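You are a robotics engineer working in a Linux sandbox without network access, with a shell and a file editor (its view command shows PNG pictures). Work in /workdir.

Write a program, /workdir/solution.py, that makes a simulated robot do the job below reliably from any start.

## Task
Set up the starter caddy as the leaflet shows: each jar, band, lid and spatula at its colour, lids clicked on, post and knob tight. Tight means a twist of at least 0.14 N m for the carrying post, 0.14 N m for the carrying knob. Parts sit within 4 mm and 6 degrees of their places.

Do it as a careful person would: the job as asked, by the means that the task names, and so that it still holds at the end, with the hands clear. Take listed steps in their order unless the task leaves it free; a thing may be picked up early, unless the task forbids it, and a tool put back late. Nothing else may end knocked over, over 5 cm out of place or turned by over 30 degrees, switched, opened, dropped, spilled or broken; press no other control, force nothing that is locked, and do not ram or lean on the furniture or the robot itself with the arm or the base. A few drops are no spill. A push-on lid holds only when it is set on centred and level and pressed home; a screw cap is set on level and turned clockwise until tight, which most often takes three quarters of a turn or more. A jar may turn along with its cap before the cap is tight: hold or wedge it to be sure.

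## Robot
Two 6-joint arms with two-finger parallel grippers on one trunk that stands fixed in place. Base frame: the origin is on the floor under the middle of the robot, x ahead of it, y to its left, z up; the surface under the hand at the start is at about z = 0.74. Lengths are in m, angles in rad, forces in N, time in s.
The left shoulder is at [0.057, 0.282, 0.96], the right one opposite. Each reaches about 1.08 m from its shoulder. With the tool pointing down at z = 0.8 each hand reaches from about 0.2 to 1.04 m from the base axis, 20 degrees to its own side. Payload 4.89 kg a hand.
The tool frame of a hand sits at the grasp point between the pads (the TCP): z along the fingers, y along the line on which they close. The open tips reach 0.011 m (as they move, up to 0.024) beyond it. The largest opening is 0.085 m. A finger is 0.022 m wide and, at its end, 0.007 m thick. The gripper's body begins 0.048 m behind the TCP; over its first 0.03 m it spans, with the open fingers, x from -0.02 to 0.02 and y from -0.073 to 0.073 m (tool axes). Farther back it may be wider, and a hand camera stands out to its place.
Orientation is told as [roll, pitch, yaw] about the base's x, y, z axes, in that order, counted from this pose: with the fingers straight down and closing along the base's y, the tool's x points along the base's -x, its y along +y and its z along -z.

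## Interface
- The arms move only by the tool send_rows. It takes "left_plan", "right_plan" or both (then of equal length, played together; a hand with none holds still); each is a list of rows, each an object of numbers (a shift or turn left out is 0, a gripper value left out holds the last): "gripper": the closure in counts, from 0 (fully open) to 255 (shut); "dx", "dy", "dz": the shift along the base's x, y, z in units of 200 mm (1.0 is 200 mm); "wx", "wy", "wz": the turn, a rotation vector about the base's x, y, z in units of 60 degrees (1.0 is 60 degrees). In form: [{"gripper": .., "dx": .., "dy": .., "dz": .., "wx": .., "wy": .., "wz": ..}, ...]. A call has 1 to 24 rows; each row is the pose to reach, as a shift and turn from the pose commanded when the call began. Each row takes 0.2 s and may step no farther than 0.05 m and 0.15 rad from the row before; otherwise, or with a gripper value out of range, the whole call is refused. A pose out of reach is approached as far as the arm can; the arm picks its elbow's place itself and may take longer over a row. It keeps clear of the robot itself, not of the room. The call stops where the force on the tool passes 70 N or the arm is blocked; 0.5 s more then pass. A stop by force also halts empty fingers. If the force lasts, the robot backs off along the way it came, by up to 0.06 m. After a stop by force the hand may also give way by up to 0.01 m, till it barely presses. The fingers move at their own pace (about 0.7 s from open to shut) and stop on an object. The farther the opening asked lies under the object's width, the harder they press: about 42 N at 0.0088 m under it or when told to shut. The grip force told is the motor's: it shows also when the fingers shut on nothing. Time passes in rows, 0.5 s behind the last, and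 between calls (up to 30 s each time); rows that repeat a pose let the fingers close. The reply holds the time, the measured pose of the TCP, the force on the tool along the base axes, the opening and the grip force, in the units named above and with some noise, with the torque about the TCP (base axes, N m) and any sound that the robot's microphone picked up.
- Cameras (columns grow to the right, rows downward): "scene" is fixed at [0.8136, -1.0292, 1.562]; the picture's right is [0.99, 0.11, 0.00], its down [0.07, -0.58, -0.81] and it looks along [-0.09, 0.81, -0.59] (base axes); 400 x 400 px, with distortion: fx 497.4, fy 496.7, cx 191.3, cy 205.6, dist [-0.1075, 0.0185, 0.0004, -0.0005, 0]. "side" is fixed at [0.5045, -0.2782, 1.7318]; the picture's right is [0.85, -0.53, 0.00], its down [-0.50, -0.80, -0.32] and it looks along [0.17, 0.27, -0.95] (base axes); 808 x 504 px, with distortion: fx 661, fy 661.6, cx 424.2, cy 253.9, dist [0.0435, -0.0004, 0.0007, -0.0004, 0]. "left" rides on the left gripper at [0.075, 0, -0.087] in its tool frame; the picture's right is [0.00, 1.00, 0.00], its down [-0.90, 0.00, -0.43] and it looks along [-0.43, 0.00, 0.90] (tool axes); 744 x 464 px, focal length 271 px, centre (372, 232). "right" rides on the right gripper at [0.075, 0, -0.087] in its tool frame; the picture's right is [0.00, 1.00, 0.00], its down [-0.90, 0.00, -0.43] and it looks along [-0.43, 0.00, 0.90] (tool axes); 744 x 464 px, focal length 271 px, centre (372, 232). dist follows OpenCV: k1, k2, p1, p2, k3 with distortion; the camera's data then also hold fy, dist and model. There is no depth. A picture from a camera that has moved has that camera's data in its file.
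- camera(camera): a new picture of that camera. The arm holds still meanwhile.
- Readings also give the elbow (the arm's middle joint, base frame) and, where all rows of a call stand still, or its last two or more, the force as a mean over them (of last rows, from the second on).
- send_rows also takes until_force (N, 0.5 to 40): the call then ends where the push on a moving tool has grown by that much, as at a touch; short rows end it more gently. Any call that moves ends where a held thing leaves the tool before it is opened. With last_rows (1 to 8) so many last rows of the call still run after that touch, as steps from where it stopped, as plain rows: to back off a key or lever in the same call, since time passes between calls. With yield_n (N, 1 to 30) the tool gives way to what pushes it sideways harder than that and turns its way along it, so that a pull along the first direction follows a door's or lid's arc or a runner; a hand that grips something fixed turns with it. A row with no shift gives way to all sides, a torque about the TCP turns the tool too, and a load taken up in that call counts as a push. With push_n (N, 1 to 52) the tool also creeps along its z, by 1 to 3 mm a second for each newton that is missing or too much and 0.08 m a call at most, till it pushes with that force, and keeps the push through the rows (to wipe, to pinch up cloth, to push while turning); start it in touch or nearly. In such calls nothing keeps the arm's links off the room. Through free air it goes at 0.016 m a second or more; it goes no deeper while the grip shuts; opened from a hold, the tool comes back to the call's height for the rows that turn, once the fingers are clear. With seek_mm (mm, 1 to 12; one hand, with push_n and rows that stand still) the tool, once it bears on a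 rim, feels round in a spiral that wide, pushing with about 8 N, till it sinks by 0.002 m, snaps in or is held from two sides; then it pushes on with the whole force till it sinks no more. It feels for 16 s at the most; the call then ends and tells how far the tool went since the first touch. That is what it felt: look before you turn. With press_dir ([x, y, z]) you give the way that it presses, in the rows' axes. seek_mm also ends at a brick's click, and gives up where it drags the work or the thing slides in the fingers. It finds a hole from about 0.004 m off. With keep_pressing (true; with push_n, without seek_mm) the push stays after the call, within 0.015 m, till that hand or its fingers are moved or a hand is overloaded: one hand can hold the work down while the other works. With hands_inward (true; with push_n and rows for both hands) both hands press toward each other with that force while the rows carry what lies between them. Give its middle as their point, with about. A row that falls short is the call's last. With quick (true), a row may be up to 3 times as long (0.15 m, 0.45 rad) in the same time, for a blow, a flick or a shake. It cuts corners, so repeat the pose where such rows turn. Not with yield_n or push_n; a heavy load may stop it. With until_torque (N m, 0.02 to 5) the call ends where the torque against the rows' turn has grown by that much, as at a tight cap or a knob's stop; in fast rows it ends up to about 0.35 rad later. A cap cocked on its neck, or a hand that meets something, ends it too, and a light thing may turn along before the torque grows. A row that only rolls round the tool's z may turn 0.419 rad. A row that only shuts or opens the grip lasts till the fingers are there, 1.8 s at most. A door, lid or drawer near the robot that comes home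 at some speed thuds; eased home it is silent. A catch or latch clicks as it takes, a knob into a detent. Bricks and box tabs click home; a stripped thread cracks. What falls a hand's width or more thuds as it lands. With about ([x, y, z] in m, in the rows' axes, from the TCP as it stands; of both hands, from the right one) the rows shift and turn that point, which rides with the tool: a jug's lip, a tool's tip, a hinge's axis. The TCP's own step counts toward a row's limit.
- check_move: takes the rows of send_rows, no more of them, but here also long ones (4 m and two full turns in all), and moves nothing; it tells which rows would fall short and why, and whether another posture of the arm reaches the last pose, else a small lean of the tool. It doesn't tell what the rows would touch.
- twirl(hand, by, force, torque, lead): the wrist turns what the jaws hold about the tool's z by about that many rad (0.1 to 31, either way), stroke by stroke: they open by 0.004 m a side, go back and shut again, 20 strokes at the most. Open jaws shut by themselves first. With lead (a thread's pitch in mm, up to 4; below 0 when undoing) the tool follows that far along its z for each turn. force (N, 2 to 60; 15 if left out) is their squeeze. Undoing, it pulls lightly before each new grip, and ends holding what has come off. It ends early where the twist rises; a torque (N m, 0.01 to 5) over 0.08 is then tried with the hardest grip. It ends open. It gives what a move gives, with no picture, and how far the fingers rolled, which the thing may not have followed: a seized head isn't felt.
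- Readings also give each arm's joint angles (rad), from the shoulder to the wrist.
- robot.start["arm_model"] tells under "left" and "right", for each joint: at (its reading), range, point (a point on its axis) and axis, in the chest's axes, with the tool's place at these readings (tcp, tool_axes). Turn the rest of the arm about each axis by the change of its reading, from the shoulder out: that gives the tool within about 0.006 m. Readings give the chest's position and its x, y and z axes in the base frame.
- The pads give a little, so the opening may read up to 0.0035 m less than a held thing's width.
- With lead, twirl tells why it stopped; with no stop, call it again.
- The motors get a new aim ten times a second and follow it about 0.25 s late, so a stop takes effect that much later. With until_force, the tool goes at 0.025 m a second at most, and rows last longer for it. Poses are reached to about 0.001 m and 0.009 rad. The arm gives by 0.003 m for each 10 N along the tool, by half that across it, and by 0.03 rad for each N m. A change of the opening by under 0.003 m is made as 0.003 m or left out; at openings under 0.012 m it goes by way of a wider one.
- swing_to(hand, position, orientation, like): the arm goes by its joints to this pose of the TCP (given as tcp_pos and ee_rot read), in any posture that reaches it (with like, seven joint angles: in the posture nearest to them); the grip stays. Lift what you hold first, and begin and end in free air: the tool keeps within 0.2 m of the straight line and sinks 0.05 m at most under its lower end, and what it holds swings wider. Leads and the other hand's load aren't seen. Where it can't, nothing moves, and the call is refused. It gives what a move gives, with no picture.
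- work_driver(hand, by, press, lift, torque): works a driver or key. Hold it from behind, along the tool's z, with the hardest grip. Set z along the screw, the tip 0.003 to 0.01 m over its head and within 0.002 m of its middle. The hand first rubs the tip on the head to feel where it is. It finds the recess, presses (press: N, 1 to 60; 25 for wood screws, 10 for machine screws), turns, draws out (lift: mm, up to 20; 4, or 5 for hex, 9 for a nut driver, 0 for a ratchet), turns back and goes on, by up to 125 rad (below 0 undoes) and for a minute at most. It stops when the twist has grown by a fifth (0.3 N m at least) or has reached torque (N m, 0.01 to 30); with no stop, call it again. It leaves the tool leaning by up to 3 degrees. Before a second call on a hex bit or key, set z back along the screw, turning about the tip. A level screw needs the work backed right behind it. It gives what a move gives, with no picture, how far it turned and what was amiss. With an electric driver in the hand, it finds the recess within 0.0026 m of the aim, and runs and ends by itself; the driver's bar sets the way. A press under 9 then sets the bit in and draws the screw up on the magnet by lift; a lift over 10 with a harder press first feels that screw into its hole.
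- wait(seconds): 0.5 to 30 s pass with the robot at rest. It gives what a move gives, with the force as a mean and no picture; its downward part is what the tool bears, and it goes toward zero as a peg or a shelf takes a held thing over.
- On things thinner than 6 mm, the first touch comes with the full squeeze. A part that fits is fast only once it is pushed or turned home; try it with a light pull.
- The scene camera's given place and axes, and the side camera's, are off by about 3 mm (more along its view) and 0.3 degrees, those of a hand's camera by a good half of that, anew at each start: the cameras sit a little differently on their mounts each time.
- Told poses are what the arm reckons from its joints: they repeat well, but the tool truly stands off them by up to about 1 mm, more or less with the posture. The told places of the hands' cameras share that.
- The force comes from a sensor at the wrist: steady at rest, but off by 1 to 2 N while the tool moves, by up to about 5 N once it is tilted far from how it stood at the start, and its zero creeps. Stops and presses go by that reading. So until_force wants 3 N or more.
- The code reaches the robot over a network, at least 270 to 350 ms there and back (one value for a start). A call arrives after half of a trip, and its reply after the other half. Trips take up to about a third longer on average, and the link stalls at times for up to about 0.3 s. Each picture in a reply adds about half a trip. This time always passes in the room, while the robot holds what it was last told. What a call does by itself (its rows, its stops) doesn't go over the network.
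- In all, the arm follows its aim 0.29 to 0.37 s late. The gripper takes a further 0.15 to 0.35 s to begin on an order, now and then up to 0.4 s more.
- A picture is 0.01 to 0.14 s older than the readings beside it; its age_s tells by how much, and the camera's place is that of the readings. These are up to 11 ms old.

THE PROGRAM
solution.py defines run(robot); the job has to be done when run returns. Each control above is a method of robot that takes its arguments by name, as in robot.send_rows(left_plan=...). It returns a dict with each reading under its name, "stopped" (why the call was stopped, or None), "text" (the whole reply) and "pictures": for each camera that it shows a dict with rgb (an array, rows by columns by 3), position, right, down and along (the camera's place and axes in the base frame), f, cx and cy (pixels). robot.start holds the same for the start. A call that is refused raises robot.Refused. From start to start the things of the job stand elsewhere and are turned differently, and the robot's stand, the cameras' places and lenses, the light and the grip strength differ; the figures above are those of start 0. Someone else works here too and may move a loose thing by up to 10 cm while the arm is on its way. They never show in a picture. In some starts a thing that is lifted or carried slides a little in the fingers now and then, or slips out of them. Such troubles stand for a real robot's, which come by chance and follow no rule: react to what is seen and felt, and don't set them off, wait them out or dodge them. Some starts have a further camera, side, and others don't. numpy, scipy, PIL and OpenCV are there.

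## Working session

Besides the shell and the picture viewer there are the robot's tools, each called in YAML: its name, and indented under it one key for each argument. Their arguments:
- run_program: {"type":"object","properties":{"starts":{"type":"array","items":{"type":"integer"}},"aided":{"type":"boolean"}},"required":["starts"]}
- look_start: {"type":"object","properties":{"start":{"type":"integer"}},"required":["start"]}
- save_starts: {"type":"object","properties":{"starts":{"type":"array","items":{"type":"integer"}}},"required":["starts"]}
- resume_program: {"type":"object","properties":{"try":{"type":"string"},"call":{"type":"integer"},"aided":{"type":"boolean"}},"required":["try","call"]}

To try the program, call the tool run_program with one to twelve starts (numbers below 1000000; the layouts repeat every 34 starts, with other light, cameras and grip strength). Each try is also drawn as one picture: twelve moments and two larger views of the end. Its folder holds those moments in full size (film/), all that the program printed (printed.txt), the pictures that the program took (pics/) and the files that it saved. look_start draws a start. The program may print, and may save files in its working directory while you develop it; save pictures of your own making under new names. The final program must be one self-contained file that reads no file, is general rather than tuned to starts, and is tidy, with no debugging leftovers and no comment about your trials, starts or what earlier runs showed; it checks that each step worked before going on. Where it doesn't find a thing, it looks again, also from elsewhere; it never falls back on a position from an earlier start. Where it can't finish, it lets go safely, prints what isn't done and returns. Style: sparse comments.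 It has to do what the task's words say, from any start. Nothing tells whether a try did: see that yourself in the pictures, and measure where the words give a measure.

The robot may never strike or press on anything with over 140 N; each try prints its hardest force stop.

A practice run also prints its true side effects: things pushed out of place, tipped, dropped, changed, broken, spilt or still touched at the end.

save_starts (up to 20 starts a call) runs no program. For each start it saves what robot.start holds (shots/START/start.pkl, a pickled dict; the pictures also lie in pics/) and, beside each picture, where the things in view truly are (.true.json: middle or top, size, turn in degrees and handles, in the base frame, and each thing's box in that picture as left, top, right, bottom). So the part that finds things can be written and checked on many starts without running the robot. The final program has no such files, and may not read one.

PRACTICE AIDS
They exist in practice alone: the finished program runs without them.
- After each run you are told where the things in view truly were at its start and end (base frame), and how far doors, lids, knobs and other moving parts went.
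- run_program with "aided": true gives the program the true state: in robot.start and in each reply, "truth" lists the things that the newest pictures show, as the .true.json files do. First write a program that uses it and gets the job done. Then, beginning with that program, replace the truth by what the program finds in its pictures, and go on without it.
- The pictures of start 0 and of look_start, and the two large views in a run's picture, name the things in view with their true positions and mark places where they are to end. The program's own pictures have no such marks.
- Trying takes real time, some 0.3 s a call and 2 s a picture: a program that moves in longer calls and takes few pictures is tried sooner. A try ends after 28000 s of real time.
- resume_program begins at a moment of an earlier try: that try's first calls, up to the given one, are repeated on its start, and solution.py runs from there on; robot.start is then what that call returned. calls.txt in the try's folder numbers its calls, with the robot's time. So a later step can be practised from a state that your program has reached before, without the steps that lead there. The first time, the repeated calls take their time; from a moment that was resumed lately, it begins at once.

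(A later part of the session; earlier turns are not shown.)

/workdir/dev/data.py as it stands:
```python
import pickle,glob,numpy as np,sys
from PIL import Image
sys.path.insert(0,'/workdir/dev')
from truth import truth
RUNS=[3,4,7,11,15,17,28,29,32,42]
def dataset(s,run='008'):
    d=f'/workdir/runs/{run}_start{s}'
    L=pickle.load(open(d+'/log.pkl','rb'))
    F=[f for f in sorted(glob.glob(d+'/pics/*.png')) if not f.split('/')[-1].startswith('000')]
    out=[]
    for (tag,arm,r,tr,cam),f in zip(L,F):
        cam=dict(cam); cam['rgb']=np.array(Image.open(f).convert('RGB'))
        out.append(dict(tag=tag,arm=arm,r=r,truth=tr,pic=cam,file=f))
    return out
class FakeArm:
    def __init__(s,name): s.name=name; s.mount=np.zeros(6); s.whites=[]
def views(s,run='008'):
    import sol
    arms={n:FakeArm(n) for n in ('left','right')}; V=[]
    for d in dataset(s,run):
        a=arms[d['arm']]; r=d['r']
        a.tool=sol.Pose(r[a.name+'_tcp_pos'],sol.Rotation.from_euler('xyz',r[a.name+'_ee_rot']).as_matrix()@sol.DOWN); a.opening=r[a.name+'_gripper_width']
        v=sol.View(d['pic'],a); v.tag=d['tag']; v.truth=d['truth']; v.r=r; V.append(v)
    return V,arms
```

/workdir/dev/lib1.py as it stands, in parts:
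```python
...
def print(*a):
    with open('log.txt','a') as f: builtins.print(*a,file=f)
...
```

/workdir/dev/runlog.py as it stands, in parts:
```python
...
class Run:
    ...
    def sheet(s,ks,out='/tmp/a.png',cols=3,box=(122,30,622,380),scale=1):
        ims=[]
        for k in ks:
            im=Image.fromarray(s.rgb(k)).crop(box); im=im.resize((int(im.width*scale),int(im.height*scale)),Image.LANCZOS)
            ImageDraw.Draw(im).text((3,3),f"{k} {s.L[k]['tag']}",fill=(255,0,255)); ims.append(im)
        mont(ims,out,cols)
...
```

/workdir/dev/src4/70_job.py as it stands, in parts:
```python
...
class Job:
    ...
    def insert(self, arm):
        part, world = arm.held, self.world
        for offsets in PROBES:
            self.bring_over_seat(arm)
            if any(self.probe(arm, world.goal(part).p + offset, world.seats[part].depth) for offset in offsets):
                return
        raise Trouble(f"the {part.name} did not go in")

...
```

```bash
cd /workdir && for s in 59 60 67 71 76; do echo == $s; grep -v "cand\|^found\|  base\|gripped" runs/019_start$s/log.txt | grep -B3 -A7 "slipped" | cut -c1-150 | grep -v "probe\|fasten\|press\|confirm"; done 2>&1 | head -120
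```

```text
== 59
  sight 71 0.86 0.77 [-0.2, -0.4, 0.0] tilt [0.0, 0.0]
  hold 72 0.84 [0.6, -0.7, -0.1] 0.0 TRUE-est [0.6, 0.5, -0.6] tilt 0
    ! 953 left ['stopped in row 6 (left hand): the held thing left the tool; the commanded pose is now the measured one']
TROUBLE the red band slipped out of the fingers
  locate red band [730.2, -128.7, 755.0] [73, 74, 75] 0.85 [727.6, -124.9, 740.0]
  close [73, 74, 75, 76, 77] 0.88 [727.4, -125.2, 740.0] 0 TRUE-est [0.6, 1.2, 0.0] tilt 0
red band t 979 left lean 0 w 58.0 76.0 cost 1.2 
  sight 78 0.85 0.69 [-0.1, 0.4, 0.0] tilt [0.0, 0.0]
  hold 79 0.82 [0.1, -0.8, -0.1] 0.0 TRUE-est [0.3, 0.9, -0.7] tilt 0
  hold 80 0.81 [-0.0, -0.1, -0.0] 0.0 TRUE-est [1.2, 0.7, -0.0] tilt 0
--
  sight 217 0.81 0.86 [2.5, -0.2, 0.0] tilt [3.3, 1.0]
  hold 219 0.94 [-0.5, 0.6, 0.1] 0.0 TRUE-est [-1.8, -1.1, -0.3] tilt 0
    ! 2547 right ['stopped in row 8 (right hand): the held thing left the tool; the commanded pose is now the measured one']
TROUBLE the pen slipped out of the fingers
  locate pen [665.1, -73.2, 783.0] [220, 221, 222] 0.63 [740.3, -183.8, 750.2]
  close [220, 221, 222, 223, 224] 0.52 [738.3, -180.7, 753.4] 93 TRUE-est [0.0, -3.5, -3.0] tilt 90
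pen t 2572 right lean 86 w 13.0 23.0 cost 12.6 HALFWAY
  sight 225 0.57 0.48 [-0.3, 1.0, -0.6] tilt [766.7, 640.0]
TROUBLE the pen was not between the fingers
  locate pen [787.0, -138.7, 755.0] [227, 228, 229] 0.4 [661.3, -237.9, 744.6]
  close [227, 228, 229, 230, 231] 0.42 [809.7, -99.5, 744.5] 81 TRUE-est [11.1, 10.3, -7.3] tilt 90
== 60
  sight 70 0.89 0.93 [0.9, -0.7, 0.0] tilt [0.0, 0.0]
  hold 71 0.83 [-1.1, -0.8, 0.4] 0.0 
    ! 982 right ['stopped in row 5 (right hand): the held thing left the tool; the commanded pose is now the measured one']
TROUBLE the blue lid slipped out of the fingers
  locate blue lid [501.6, 202.4, 755.0] [72, 73, 74] 0.95 [494.0, 215.4, 740.0]
  close [72, 73, 74, 75, 76] 0.96 [494.1, 215.4, 740.0] 0 
blue lid t 1003 right lean 0 w 55.0 73.0 cost 1.7 
  sight 77 0.89 0.95 [0.4, -0.3, 0.0] tilt [0.0, 0.0]
  hold 78 0.85 [-1.6, -0.8, 0.7] 0.0 
  hold 79 0.86 [0.1, -0.1, -0.0] 0.0 
== 67
blue spatula t 1104 right lean 0 w 21.0 39.0 cost 0.6 
  sight 89 0.93 0.87 [2.4, -0.5, 0.0] tilt [0.6, 2.1]
    ! 1123 right ['stopped in row 6 (right hand): the held thing left the tool; the commanded pose is now the measured one']
TROUBLE the blue spatula slipped out of the fingers
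  locate blue spatula [835.9, -224.7, 787.0] [91, 92, 93] 0.81 [836.9, -224.7, 746.0]
  close [91, 92, 93, 94, 95] 0.81 [837.0, -224.7, 746.0] 0 TRUE-est [-0.9, -0.3, 0.0] tilt 0
blue spatula t 1147 right lean 0 w 21.0 39.0 cost 0.6 
  sight 96 0.93 0.93 [-0.4, 0.1, -0.0] tilt [-0.2, -1.1]
  hold 98 0.95 [0.0, 1.1, -0.1] 0.5 TRUE-est [-0.7, -1.8, -0.2] tilt 0
  hold 99 0.82 [0.2, -0.3, 2.2] 0.2 TRUE-est [-1.3, -1.3, -0.7] tilt 0
== 71
  sight 32 0.72 0.74 [-2.1, 0.3, 0.0] tilt [0.0, 0.0]
  hold 33 0.9 [0.0, 0.2, 0.0] 0.0 TRUE-est [1.1, -0.2, 0.3] tilt 0
    ! 549 right ['stopped in row 6 (right hand): the held thing left the tool; the commanded pose is now the measured one']
TROUBLE the blue jar slipped out of the fingers
  locate blue jar [525.9, 159.1, 755.0] [34, 35, 36] 0.77 [543.3, 148.0, 761.6]
  close [34, 35, 36, 37, 38] 0.77 [543.1, 148.4, 761.5] 59 TRUE-est [1.1, -0.6, -0.3] tilt 62
blue jar t 571 right lean 49 w 48.0 66.0 cost 2.0 
  sight 39 0.91 0.88 [-0.4, -0.2, 0.2] tilt [609.0, -616.5]
  hold 41 0.88 [-0.1, 0.9, -0.0] 0.0 TRUE-est [0.9, -1.3, -0.7] tilt 62
  hold 42 0.79 [-0.0, -0.0, -0.1] 0.0 TRUE-est [1.9, -0.4, -0.4] tilt 2
--
  sight 44 0.76 0.82 [-1.1, 0.2, 0.0] tilt [0.0, 0.0]
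  hold 45 0.87 [0.2, 0.4, 0.0] 0.0 TRUE-est [0.9, -1.0, 0.1] tilt 0
    ! 638 right ['stopped in row 4 (right hand): the held thing left the tool; the commanded pose is now the measured one']
TROUBLE the green jar slipped out of the fingers
  locate green jar [475.0, 92.2, 755.0] [46, 47, 48] 0.34 [513.4, 110.6, 750.5]
  close [46, 47, 48, 49, 50] 0.34 [521.7, 114.0, 749.5] 30 TRUE-est [-0.0, 3.3, -16.3] tilt 90
  locate green jar [400.0, 180.0, 755.0] [51, 52, 53] 0.38 [507.6, 111.7, 754.8]
  close [51, 52, 53, 54, 55] 0.61 [503.1, 104.4, 767.0] 90 TRUE-est [1.5, 0.6, -0.2] tilt 90
green jar t 683 left lean 49 w 48.0 66.0 cost 5.9 
  sight 56 0.87 0.88 [3.1, 0.8, -1.2] tilt [933.3, 358.1]
  hold 58 0.84 [0.4, 0.9, 0.0] 0.0 TRUE-est [-1.4, -0.7, -1.7] tilt 90
== 76
  sight 79 0.89 0.96 [-0.5, -1.1, 0.0] tilt [0.0, 0.0]
  hold 80 0.89 [0.8, 0.8, 0.2] 0.0 
    ! 1050 right ['stopped in row 12 (right hand): the held thing left the tool; the commanded pose is now the measured one']
TROUBLE the green lid slipped out of the fingers
  locate green lid [555.1, 70.0, 755.0] [81, 82, 83] 0.94 [503.4, 72.8, 740.0]
  close [81, 82, 83, 84, 85] 0.95 [503.4, 72.8, 740.0] 0 
green lid t 1071 right lean 0 w 55.0 73.0 cost 1.7 
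  sight 86 0.89 0.95 [-0.1, -0.0, 0.0] tilt [0.0, 0.0]
  hold 87 0.8 [0.7, 0.6, 0.1] 0.0 
  hold 88 0.86 [-0.0, 0.3, 0.1] 0.0 
```

```bash
cd /workdir && grep -v "cand\|^found\|  base" runs/019_start59/log.txt | awk '/pen slipped/{f=1} f' | cut -c1-150 | head -30; rm -f /tmp/a.png; python - <<'E'
import sys;sys.path.insert(0,'dev')
from runlog import *
np.set_printoptions(precision=3,suppress=True)
r=Run('019_start59'); r.sheet([220,221,222,223,224,225,226,230,231])
for k in (224,225,226,231): print([(t['centre'],t['yaw'],t['tilt']) for t in r.L[k]['truth'] if 'pen' in t['name']], r.L[k]['tool'][1][:,2], r.L[k]['tool'][1][:,1])
E
```

```text
TROUBLE the pen slipped out of the fingers
  locate pen [665.1, -73.2, 783.0] [220, 221, 222] 0.63 [740.3, -183.8, 750.2]
  close [220, 221, 222, 223, 224] 0.52 [738.3, -180.7, 753.4] 93 TRUE-est [0.0, -3.5, -3.0] tilt 90
pen t 2572 right lean 86 w 13.0 23.0 cost 12.6 HALFWAY
  sight 225 0.57 0.48 [-0.3, 1.0, -0.6] tilt [766.7, 640.0]
  gripped 0.0 16.5 [-0.3, 0.3, 3.3]
TROUBLE the pen was not between the fingers
  locate pen [787.0, -138.7, 755.0] [227, 228, 229] 0.4 [661.3, -237.9, 744.6]
  close [227, 228, 229, 230, 231] 0.42 [809.7, -99.5, 744.5] 81 TRUE-est [11.1, 10.3, -7.3] tilt 90
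  locate pen [800.0, -220.0, 787.0] [232, 233, 234] 0.52 [739.3, -174.9, 745.9]
  close [232, 233, 234, 235, 236] 0.6 [739.8, -182.4, 747.6] 90 TRUE-est [-1.6, -2.2, -0.2] tilt 90
TROUBLE no hand can take the pen
thermometer t 2668 right lean 105 w 36.0 54.0 cost 8.3 HALFWAY
  sight 237 0.81 0.59 [1.2, 0.6, -0.1] tilt [803.0, -576.9]
  gripped 34.8 25.6 [0.2, 0.1, 0.1]
  hold 239 0.54 [0.1, 0.1, 0.0] 1.5 TRUE-est [5.8, -7.0, 1.6] tilt 81
  hold 240 0.71 [-0.0, -0.5, 0.0] 0.9 TRUE-est [7.1, 1.9, 1.9] tilt 80
  probe [0.0, 0.0] [0.3, -0.0] 4 True height -2.2 of 0.0 [0.5, 0.3] [0.0, 1.3, 0.9]
  locate thermometer [350.0, 70.0, 755.0] [241, 242, 243] 0.72 [309.6, 49.1, 741.5]
  close [241, 242, 243, 244, 245] 0.71 [309.7, 49.1, 741.2] 81 TRUE-est [-1.6, -0.3, -0.1] tilt 81
thermometer t 2743 right lean 45 w 36.0 54.0 cost 2.4 
  sight 246 0.79 0.6 [-0.7, 1.4, 0.2] tilt [915.0, 373.9]
  gripped 35.2 20.8 [0.0, -0.0, 0.2]
  hold 248 0.51 [0.4, -0.3, -0.0] 0.1 TRUE-est [-1.6, -0.2, 0.3] tilt 81
  hold 249 0.71 [0.2, 2.0, 0.1] 1.1 TRUE-est [-0.6, -0.8, 0.1] tilt 0
  swing -0.1 TRUE-est [-0.7, -0.8, 0.1] tilt 0
  probe [0.0, 0.0] [-0.2, -0.0] 4 True height 0.9 of 22.0 [-0.2, 0.5] [0.8, 1.5, 1.7]
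  prop [-0.7, -0.9, 1.0] [7.4, -0.2, 105.7] [0.5, 2.4, 2.6]
  confirm thermometer 250 0.83 0.79 [-0.3, 0.6, 0.4] [-61.9, -60.2] mid [3.6, -0.6]  TRUE-est [-1.1, -1.8, -0.2] tilt 5
TROUBLE no hand can take the pen
[([0.788, -0.144, 0.747], 131.0, 90)] [-0.243 -0.089 -0.966] [-0.344  0.939 -0.   ]
[([0.788, -0.144, 0.747], 131.0, 90)] [ 0.128 -0.337 -0.933] [-0.605  0.719 -0.343]
[([0.788, -0.144, 0.747], 131.0, 90)] [ 0.128 -0.337 -0.933] [-0.604  0.719 -0.343]
[([0.786, -0.142, 0.747], -14.0, 90)] [-0.261  0.002 -0.965] [0.001 1.    0.002]
```

View /tmp/a.png

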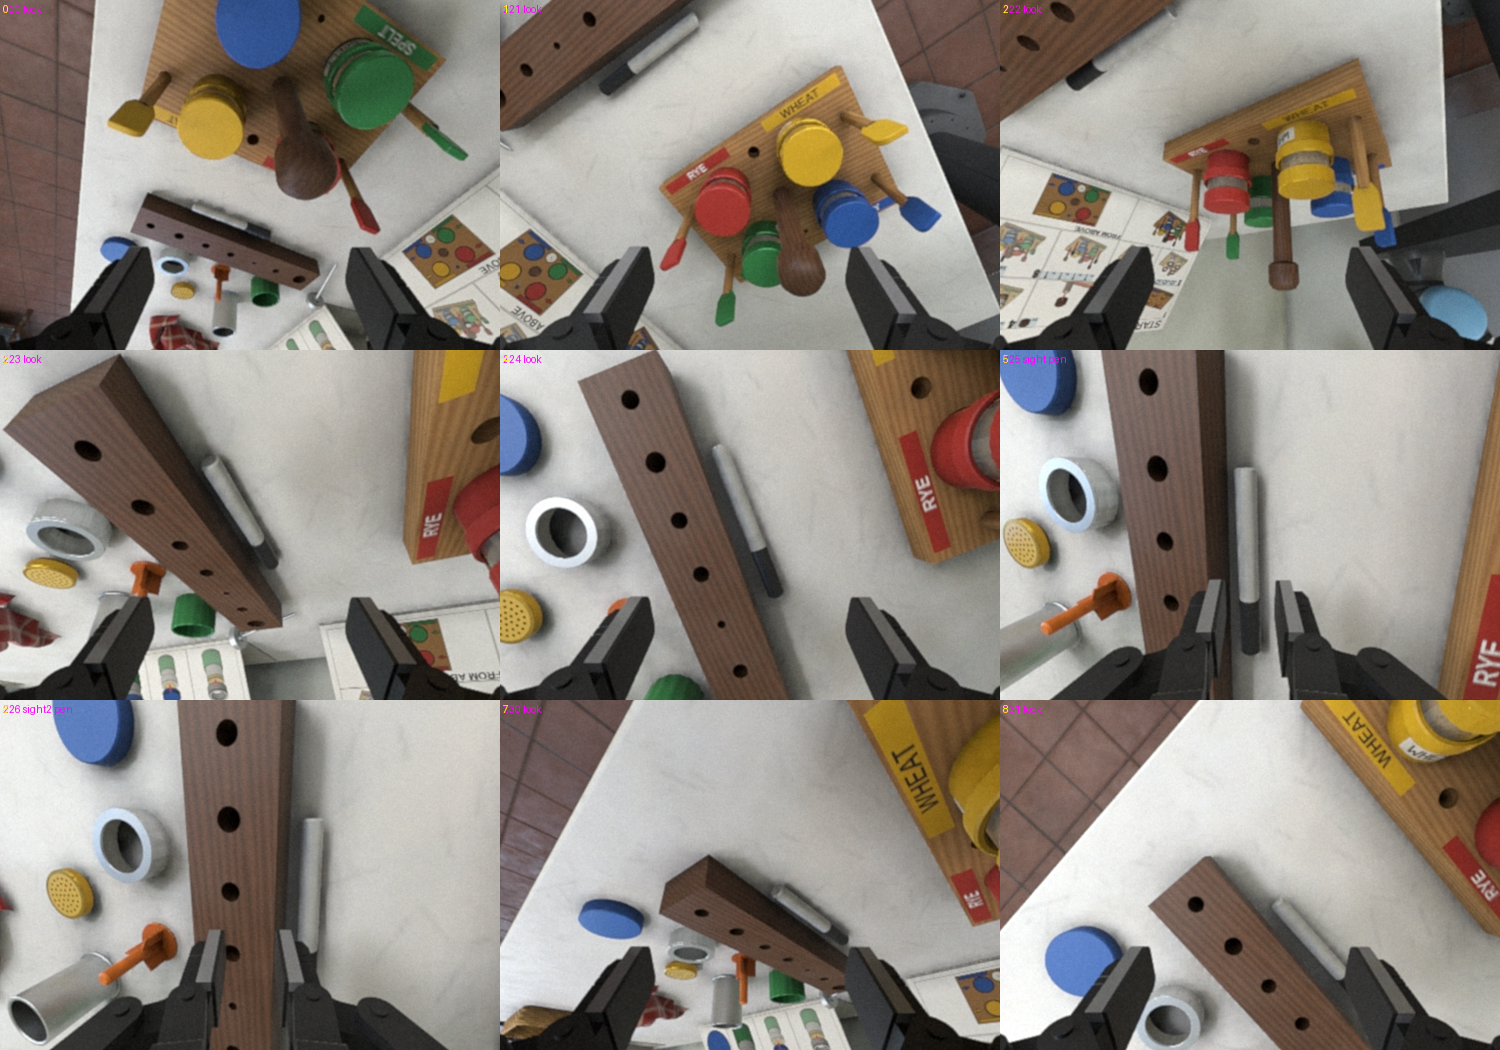

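```bash
cd /workdir && wc -l src/*.py && cat src/10_base.py src/20_view.py
```

```text
   197 src/10_base.py
   116 src/20_view.py
   226 src/25_outline.py
   156 src/30_parts.py
   241 src/35_find.py
   272 src/40_world.py
   208 src/50_arm.py
   169 src/60_grasp.py
   467 src/70_job.py
    49 src/90_debug.py
    13 src/91_exp.py
    19 src/92_state.py
  2133 total
"""Sets up the starter caddy: post, knob, jars, bands, lids, spatulas, pen and thermometer."""
import contextlib
import copy
import functools
import itertools
import math

import cv2
import numpy as np
from scipy.ndimage import maximum_filter, uniform_filter
from scipy.spatial.transform import Rotation

MM = 0.001
DEG = math.pi / 180
X, Y, Z = np.eye(3)
DOWN = np.diag([-1.0, 1.0, -1.0])
TABLE = 0.74
COLOURS = ("blue", "green", "yellow", "red")


class Trouble(Exception):
    """A step did not go as planned."""


class Hopeless(Trouble):
    """Trying the step again at once would not help."""


class Lost(Trouble):
    """A part is not where it was thought to be."""

    def __init__(self, part, how):
        super().__init__(f"the {part.name} {how}")
        self.part = part


# ---------------------------------------------------------------- geometry

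def vec(*values):
    return np.array(values, float)


def length(v):
    return np.sqrt(np.einsum("...i,...i->...", v, v))


def unit(v):
    return v / (length(v)[..., None] + 1e-12)


def dot(a, b):
    return np.einsum("...i,...i->...", a, b)


def turn(vector):
    return Rotation.from_rotvec(vector).as_matrix()


def turn_between(a, b):
    return Rotation.from_matrix(b @ np.swapaxes(a, -1, -2)).as_rotvec()


def spin(angle):
    return turn(np.multiply.outer(angle, Z))


def pointing(yaw, lean=0.0):
    """Tool axes: fingers down, leaning by `lean` toward the heading `yaw`."""
    return spin(yaw) @ turn(np.multiply.outer(-lean, Y)) @ DOWN


def align(a, b):
    """The shortest rotation that takes direction a to direction b."""
    axis = np.cross(a, b)
    return turn(unit(axis) * math.atan2(length(axis), dot(a, b)))


def heading(v):
    return np.arctan2(v[..., 1], v[..., 0])


def wrap(angle):
    return (angle + math.pi) % (2 * math.pi) - math.pi


def ramp(value, low, high):
    return np.clip((value - low) / (high - low), 0, 1)


class Pose:
    """A place and axes, or a stack of them."""

    def __init__(self, p, R=np.eye(3)):
        self.p, self.R = np.array(p, float), np.array(R, float)

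    def __matmul__(self, other):
        return Pose(self.p + np.einsum("...ij,...j->...i", self.R, other.p), self.R @ other.R)

    def __getitem__(self, index):
        shape = np.broadcast_shapes(self.p.shape[:-1], self.R.shape[:-2])
        return Pose(np.broadcast_to(self.p, shape + (3,))[index], np.broadcast_to(self.R, shape + (3, 3))[index])

    def inverse(self):
        back = np.swapaxes(self.R, -1, -2)
        return Pose(-np.einsum("...ij,...j->...i", back, self.p), back)

    def apply(self, points):
        points = np.asarray(points, float)
        if points.ndim == 1:
            return self.p + self.R @ points
        return self.p[..., None, :] + points @ np.swapaxes(self.R, -1, -2)

    def shifted(self, by):
        return Pose(self.p + by, self.R)

    def nudged(self, six):
        return self @ Pose(six[:3], turn(six[3:]))

    @staticmethod
    def stack(poses):
        return Pose([q.p for q in poses], [q.R for q in poses])


def adjust(residuals, spread, start, scale, rounds=3):
    """Robust least squares for parameters that are expected within `spread` of zero."""
    x = np.array(start, float)
    free = np.flatnonzero(spread)
    prior = 1 / spread[free] ** 2
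    for _ in range(rounds):
        r = residuals(x)
        J = np.stack([(residuals(x + 1e-5 * np.eye(len(x))[k]) - r) / 1e-5 for k in free], 1)
        weight = 1 / (1 + (r / scale) ** 2) ** 2 / max(scale, 0.7) ** 2
        x[free] -= np.linalg.solve(J.T * weight @ J + np.diag(prior), J.T * weight @ r + prior * x[free])
    return x


# ---------------------------------------------------------------- the robot's body

def tip_reach(opening):
    return math.sqrt(0.05715 ** 2 - (opening / 2 - 0.0049) ** 2) - 0.032


def finger_spheres(opening):
    """Rows of x, y, z, radius in the tool frame; the pads come first."""
    half, tip = opening / 2, tip_reach(opening)
    rows = [(x, half + 0.0035, tip - back, 0.0042) for x in (-0.0075, 0, 0.0075) for back in (0.004, 0.012, 0.022, 0.033)]
    links = [((half + 0.008, tip - 0.024, 0.006), (half + 0.021, tip - 0.046, 0.011), 0.005),
             ((half + 0.021, tip - 0.046, 0.011), (0.060, -0.088, 0.012), 0.002),
             ((half + 0.007, tip - 0.047, 0.007), (0.013, -0.085, 0.008), 0.012)]
    for first, last, wide in links:
        rows += [(x, *row) for row in np.linspace(first, last, 4) for x in (-wide, wide)]
    rows = np.array(rows)
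    return np.stack([rows, rows * (1, -1, 1, 1)], 1).reshape(-1, 4)


PADS = 24
PALM = np.array([(0, y, -0.068, 0.020) for y in (-0.02, 0, 0.02)]
                + [(0.024 * math.cos(a), 0.024 * math.sin(a), -0.093, 0.015) for a in np.arange(8) * math.pi / 4])
WRIST = np.array([(0, 0, -0.12, 0.04), (0, 0, -0.15, 0.04), (0, 0, -0.18, 0.043), (0, 0, -0.21, 0.05),
                  (0.082, 0, -0.098, 0.02), (0.058, 0, -0.11, 0.018)]
                 + [(-0.044, y, z, 0.017) for y in (-0.01, 0.01) for z in (-0.092, -0.114)])


def hand_spheres(opening):
    return np.vstack([finger_spheres(opening), PALM, WRIST])


class Links:
    """Closed-form kinematics of one arm, with the elbow up."""
    UPPER, FORE, OFFSET, WRIST, HAND = 0.425, 0.392, 0.134, 0.1, 0.242
    RADII = vec(0.062, 0.06, 0.062, 0.06, 0.06, 0.05, 0.05, 0.05, 0.055)

    def __init__(self, start, name):
        self.side = 1 if name == "left" else -1
        self.shoulder = np.array(start["chest position"]) + start["arm_model"][name]["point"][0]

    def solve(self, tool):
        """Spare reach, wrist roll, wrist bend and the centres of spheres along the arm."""
        along = tool.R[..., 2]
        centre = tool.p - self.HAND * along
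        offset = centre - self.shoulder
        pan = heading(offset) + self.side * np.arcsin(np.minimum(1, self.OFFSET / length(offset[..., :2])))
        across = spin(pan)[..., 1]
        along = np.broadcast_to(along, across.shape)
        axis = unit(np.cross(along, across))
        roll = np.arctan2(dot(np.cross(axis, -tool.R[..., 0]), along), dot(axis, -tool.R[..., 0]))
        knuckle = centre - self.WRIST * axis
        wrist = knuckle + self.side * self.OFFSET * across
        line = wrist - self.shoulder
        span = length(line)
        foot = np.minimum((span ** 2 + self.UPPER ** 2 - self.FORE ** 2) / (2 * span), self.UPPER)
        elbow = (self.shoulder + unit(line) * foot[..., None]
                 + np.cross(unit(line), across) * np.sqrt(self.UPPER ** 2 - foot ** 2)[..., None])
        spheres = [centre, centre - 0.04 * axis, knuckle, (knuckle + wrist) / 2, wrist]
        spheres += [wrist + (elbow - wrist) * share for share in (0.15, 0.3, 0.45, 0.65)]
        bend = np.maximum(np.abs(np.arcsin(dot(along, across))), -np.arcsin(axis[..., 2]))
        return self.UPPER + self.FORE - span, roll, bend, np.stack(spheres, -2)


# ---------------------------------------------------------------- pictures

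CAMERA = Pose((0.075, 0, -0.0871), turn(-25.5 * DEG * Y) @ spin(math.pi / 2))


def camera_pose(picture):
    u, _, v = np.linalg.svd(np.array([picture[k] for k in ("right", "down", "along")], float).T)
    return Pose(picture["position"], u @ v)


class View:
    """One picture of a hand camera, with soft masks for the colours of the kit."""

    def __init__(self, picture, arm):
        self.arm, self.tool, self.opening, self.told = arm, arm.tool, arm.opening, camera_pose(picture)
        self.f, self.centre = picture["f"], vec(picture["cx"], picture["cy"]) - 0.5
        self.rgb = picture["rgb"]
        self.size = np.array(self.rgb.shape[1::-1])
        self.free = np.ones(self.rgb.shape[:2], np.uint8)
        self._blank_fingers()
        image = cv2.GaussianBlur(self.rgb.astype(np.float32), (0, 0), 0.6) + 4
        white = self._white(image)
        self.masks = self._masks(image / white)
        self.linear = cv2.GaussianBlur(((self.rgb.astype(np.float32) + 10) / (white + 6)) ** 2.3, (0, 0), 0.6)

    @property
    def pose(self):
        return self.told.nudged(self.arm.mount)

    def _blank_fingers(self):
        fingers = finger_spheres(self.opening)
        groups = [fingers[side::2][a:b] for side in (0, 1) for a, b in ((0, 12), (12, 20), (20, 28), (28, 36))]
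        for group in groups + [PALM]:
            corners = group[:, None, :3] + np.vstack([np.eye(3), -np.eye(3)]) * group[:, None, 3:] * 1.25
            self.blank(self.pose.inverse().apply(self.tool.apply(corners.reshape(-1, 3))))
        self.free = cv2.erode(self.free, np.ones((5, 5), np.uint8), borderValue=0)

    def without(self, things):
        """The same picture with these things blanked out."""
        view = copy.copy(self)
        view.free = self.free.copy()
        for thing in things:
            for corners in thing.corners(3 * MM):
                local = self.pose.inverse().apply(thing.pose.apply(corners))
                if local[:, 2].max() > 0.02:
                    view.blank(local)
        return view

    def blank(self, local):
        if local[:, 2].min() < 0.01:
            front, behind = local[local[:, 2] >= 0.01, None], local[local[:, 2] < 0.01]
            cuts = front + (behind - front) * ((0.01 - front[..., 2:]) / (behind - front)[..., 2:])
            local = np.vstack([front[:, 0], cuts.reshape(-1, 3)])
        pixels = self.centre + self.f * local[:, :2] / local[:, 2:]
        cv2.fillConvexPoly(self.free, cv2.convexHull(np.round(pixels).astype(np.int32)), 0)

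    def _white(self, image):
        pixels = image[::5, ::5][self.free[::5, ::5] > 0]
        plain = pixels[(np.ptp(pixels, axis=1) < 0.3 * pixels.max(1)) & (pixels.max(1) < 255)]
        if len(plain) > 500:
            light = plain.sum(1)
            self.arm.whites.append(np.median(plain[light >= np.percentile(light, 60)], 0))
        return np.median(self.arm.whites or [(190, 190, 190)], 0).astype(np.float32)

    @staticmethod
    def _masks(image):
        r, g, b = np.log(image).transpose(2, 0, 1)
        x, y = (r - g) / 2 ** 0.5, (r + g - 2 * b) / 6 ** 0.5
        hue, vivid, light = np.degrees(np.arctan2(y, x)) % 360, np.hypot(x, y), image.max(2)

        def near(middle, inner, outer):
            return ramp(np.abs(hue - middle), outer, inner)

        masks = {"red": near(32, 10, 16) * ramp(vivid, 0.42, 0.58),
                 "yellow": near(83, 8, 12) * ramp(vivid, 0.48, 0.68),
                 "green": near(165, 22, 35) * ramp(vivid, 0.17, 0.3),
                 "blue": near(245, 14, 24) * ramp(vivid, 0.25, 0.42),
                 "wood": near(65, 6, 11) * ramp(vivid, 0.2, 0.32) * ramp(vivid, 0.85, 0.68) * ramp(light, 0.3, 0.5),
                 "brown": near(44, 22, 34) * ramp(vivid, 0.05, 0.11) * ramp(vivid, 0.8, 0.65) * ramp(light, 0.8, 0.62),
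                 "dough": near(72, 14, 24) * ramp(vivid, 0.03, 0.08) * ramp(vivid, 0.5, 0.38) * ramp(light, 0.4, 0.55),
                 "plain": ramp(vivid, 0.24, 0.14) * ramp(light, 0.35, 0.55),
                 "dark": ramp(light, 0.55, 0.38)}
        grey = ramp(vivid, 0.3, 0.2) * ramp(light, 0.2, 0.3)
        fine = cv2.GaussianBlur(np.abs(cv2.GaussianBlur(g, (0, 0), 0.7) - cv2.GaussianBlur(g, (0, 0), 2.0)), (0, 0), 1.2)
        masks["metal"] = ramp(fine, 0.006, 0.022) * grey * ramp(cv2.blur(masks["plain"], (13, 13)), 0.55, 0.8)
        masks["bare"] = masks["plain"] * ramp(fine, 0.035, 0.01)
        return {name: (mask * 255).astype(np.uint8) for name, mask in masks.items()}

    def project(self, points, pose=None):
        pose = pose or self.pose
        local = (points - pose.p) @ pose.R
        return self.centre + self.f * local[..., :2] / np.maximum(local[..., 2:], 1e-4)

    def rays(self, pixels):
        flat = (pixels - self.centre) / self.f
        return unit(np.concatenate([flat, np.ones_like(flat[..., :1])], -1)) @ self.pose.R.T

    def on_level(self, pixels, height):
        rays, eye = self.rays(pixels), self.pose.p
        return eye + rays * ((height - eye[2]) / np.minimum(rays[..., 2:], -1e-3))

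    def cells(self, pixels):
        index = np.clip(pixels + 0.5, 0, self.size - 1).astype(np.int32)
        return index[..., 1], index[..., 0]

    def mask_at(self, name, pixels):
        return self.masks[name][self.cells(pixels)] / np.float32(255)

    def open_at(self, pixels):
        return self.free[self.cells(pixels)] > 0

    def sample(self, pixels):
        pixels = pixels.astype(np.float32)
        return cv2.remap(self.linear, pixels[..., 0], pixels[..., 1], cv2.INTER_CUBIC, borderMode=cv2.BORDER_REPLICATE)
```

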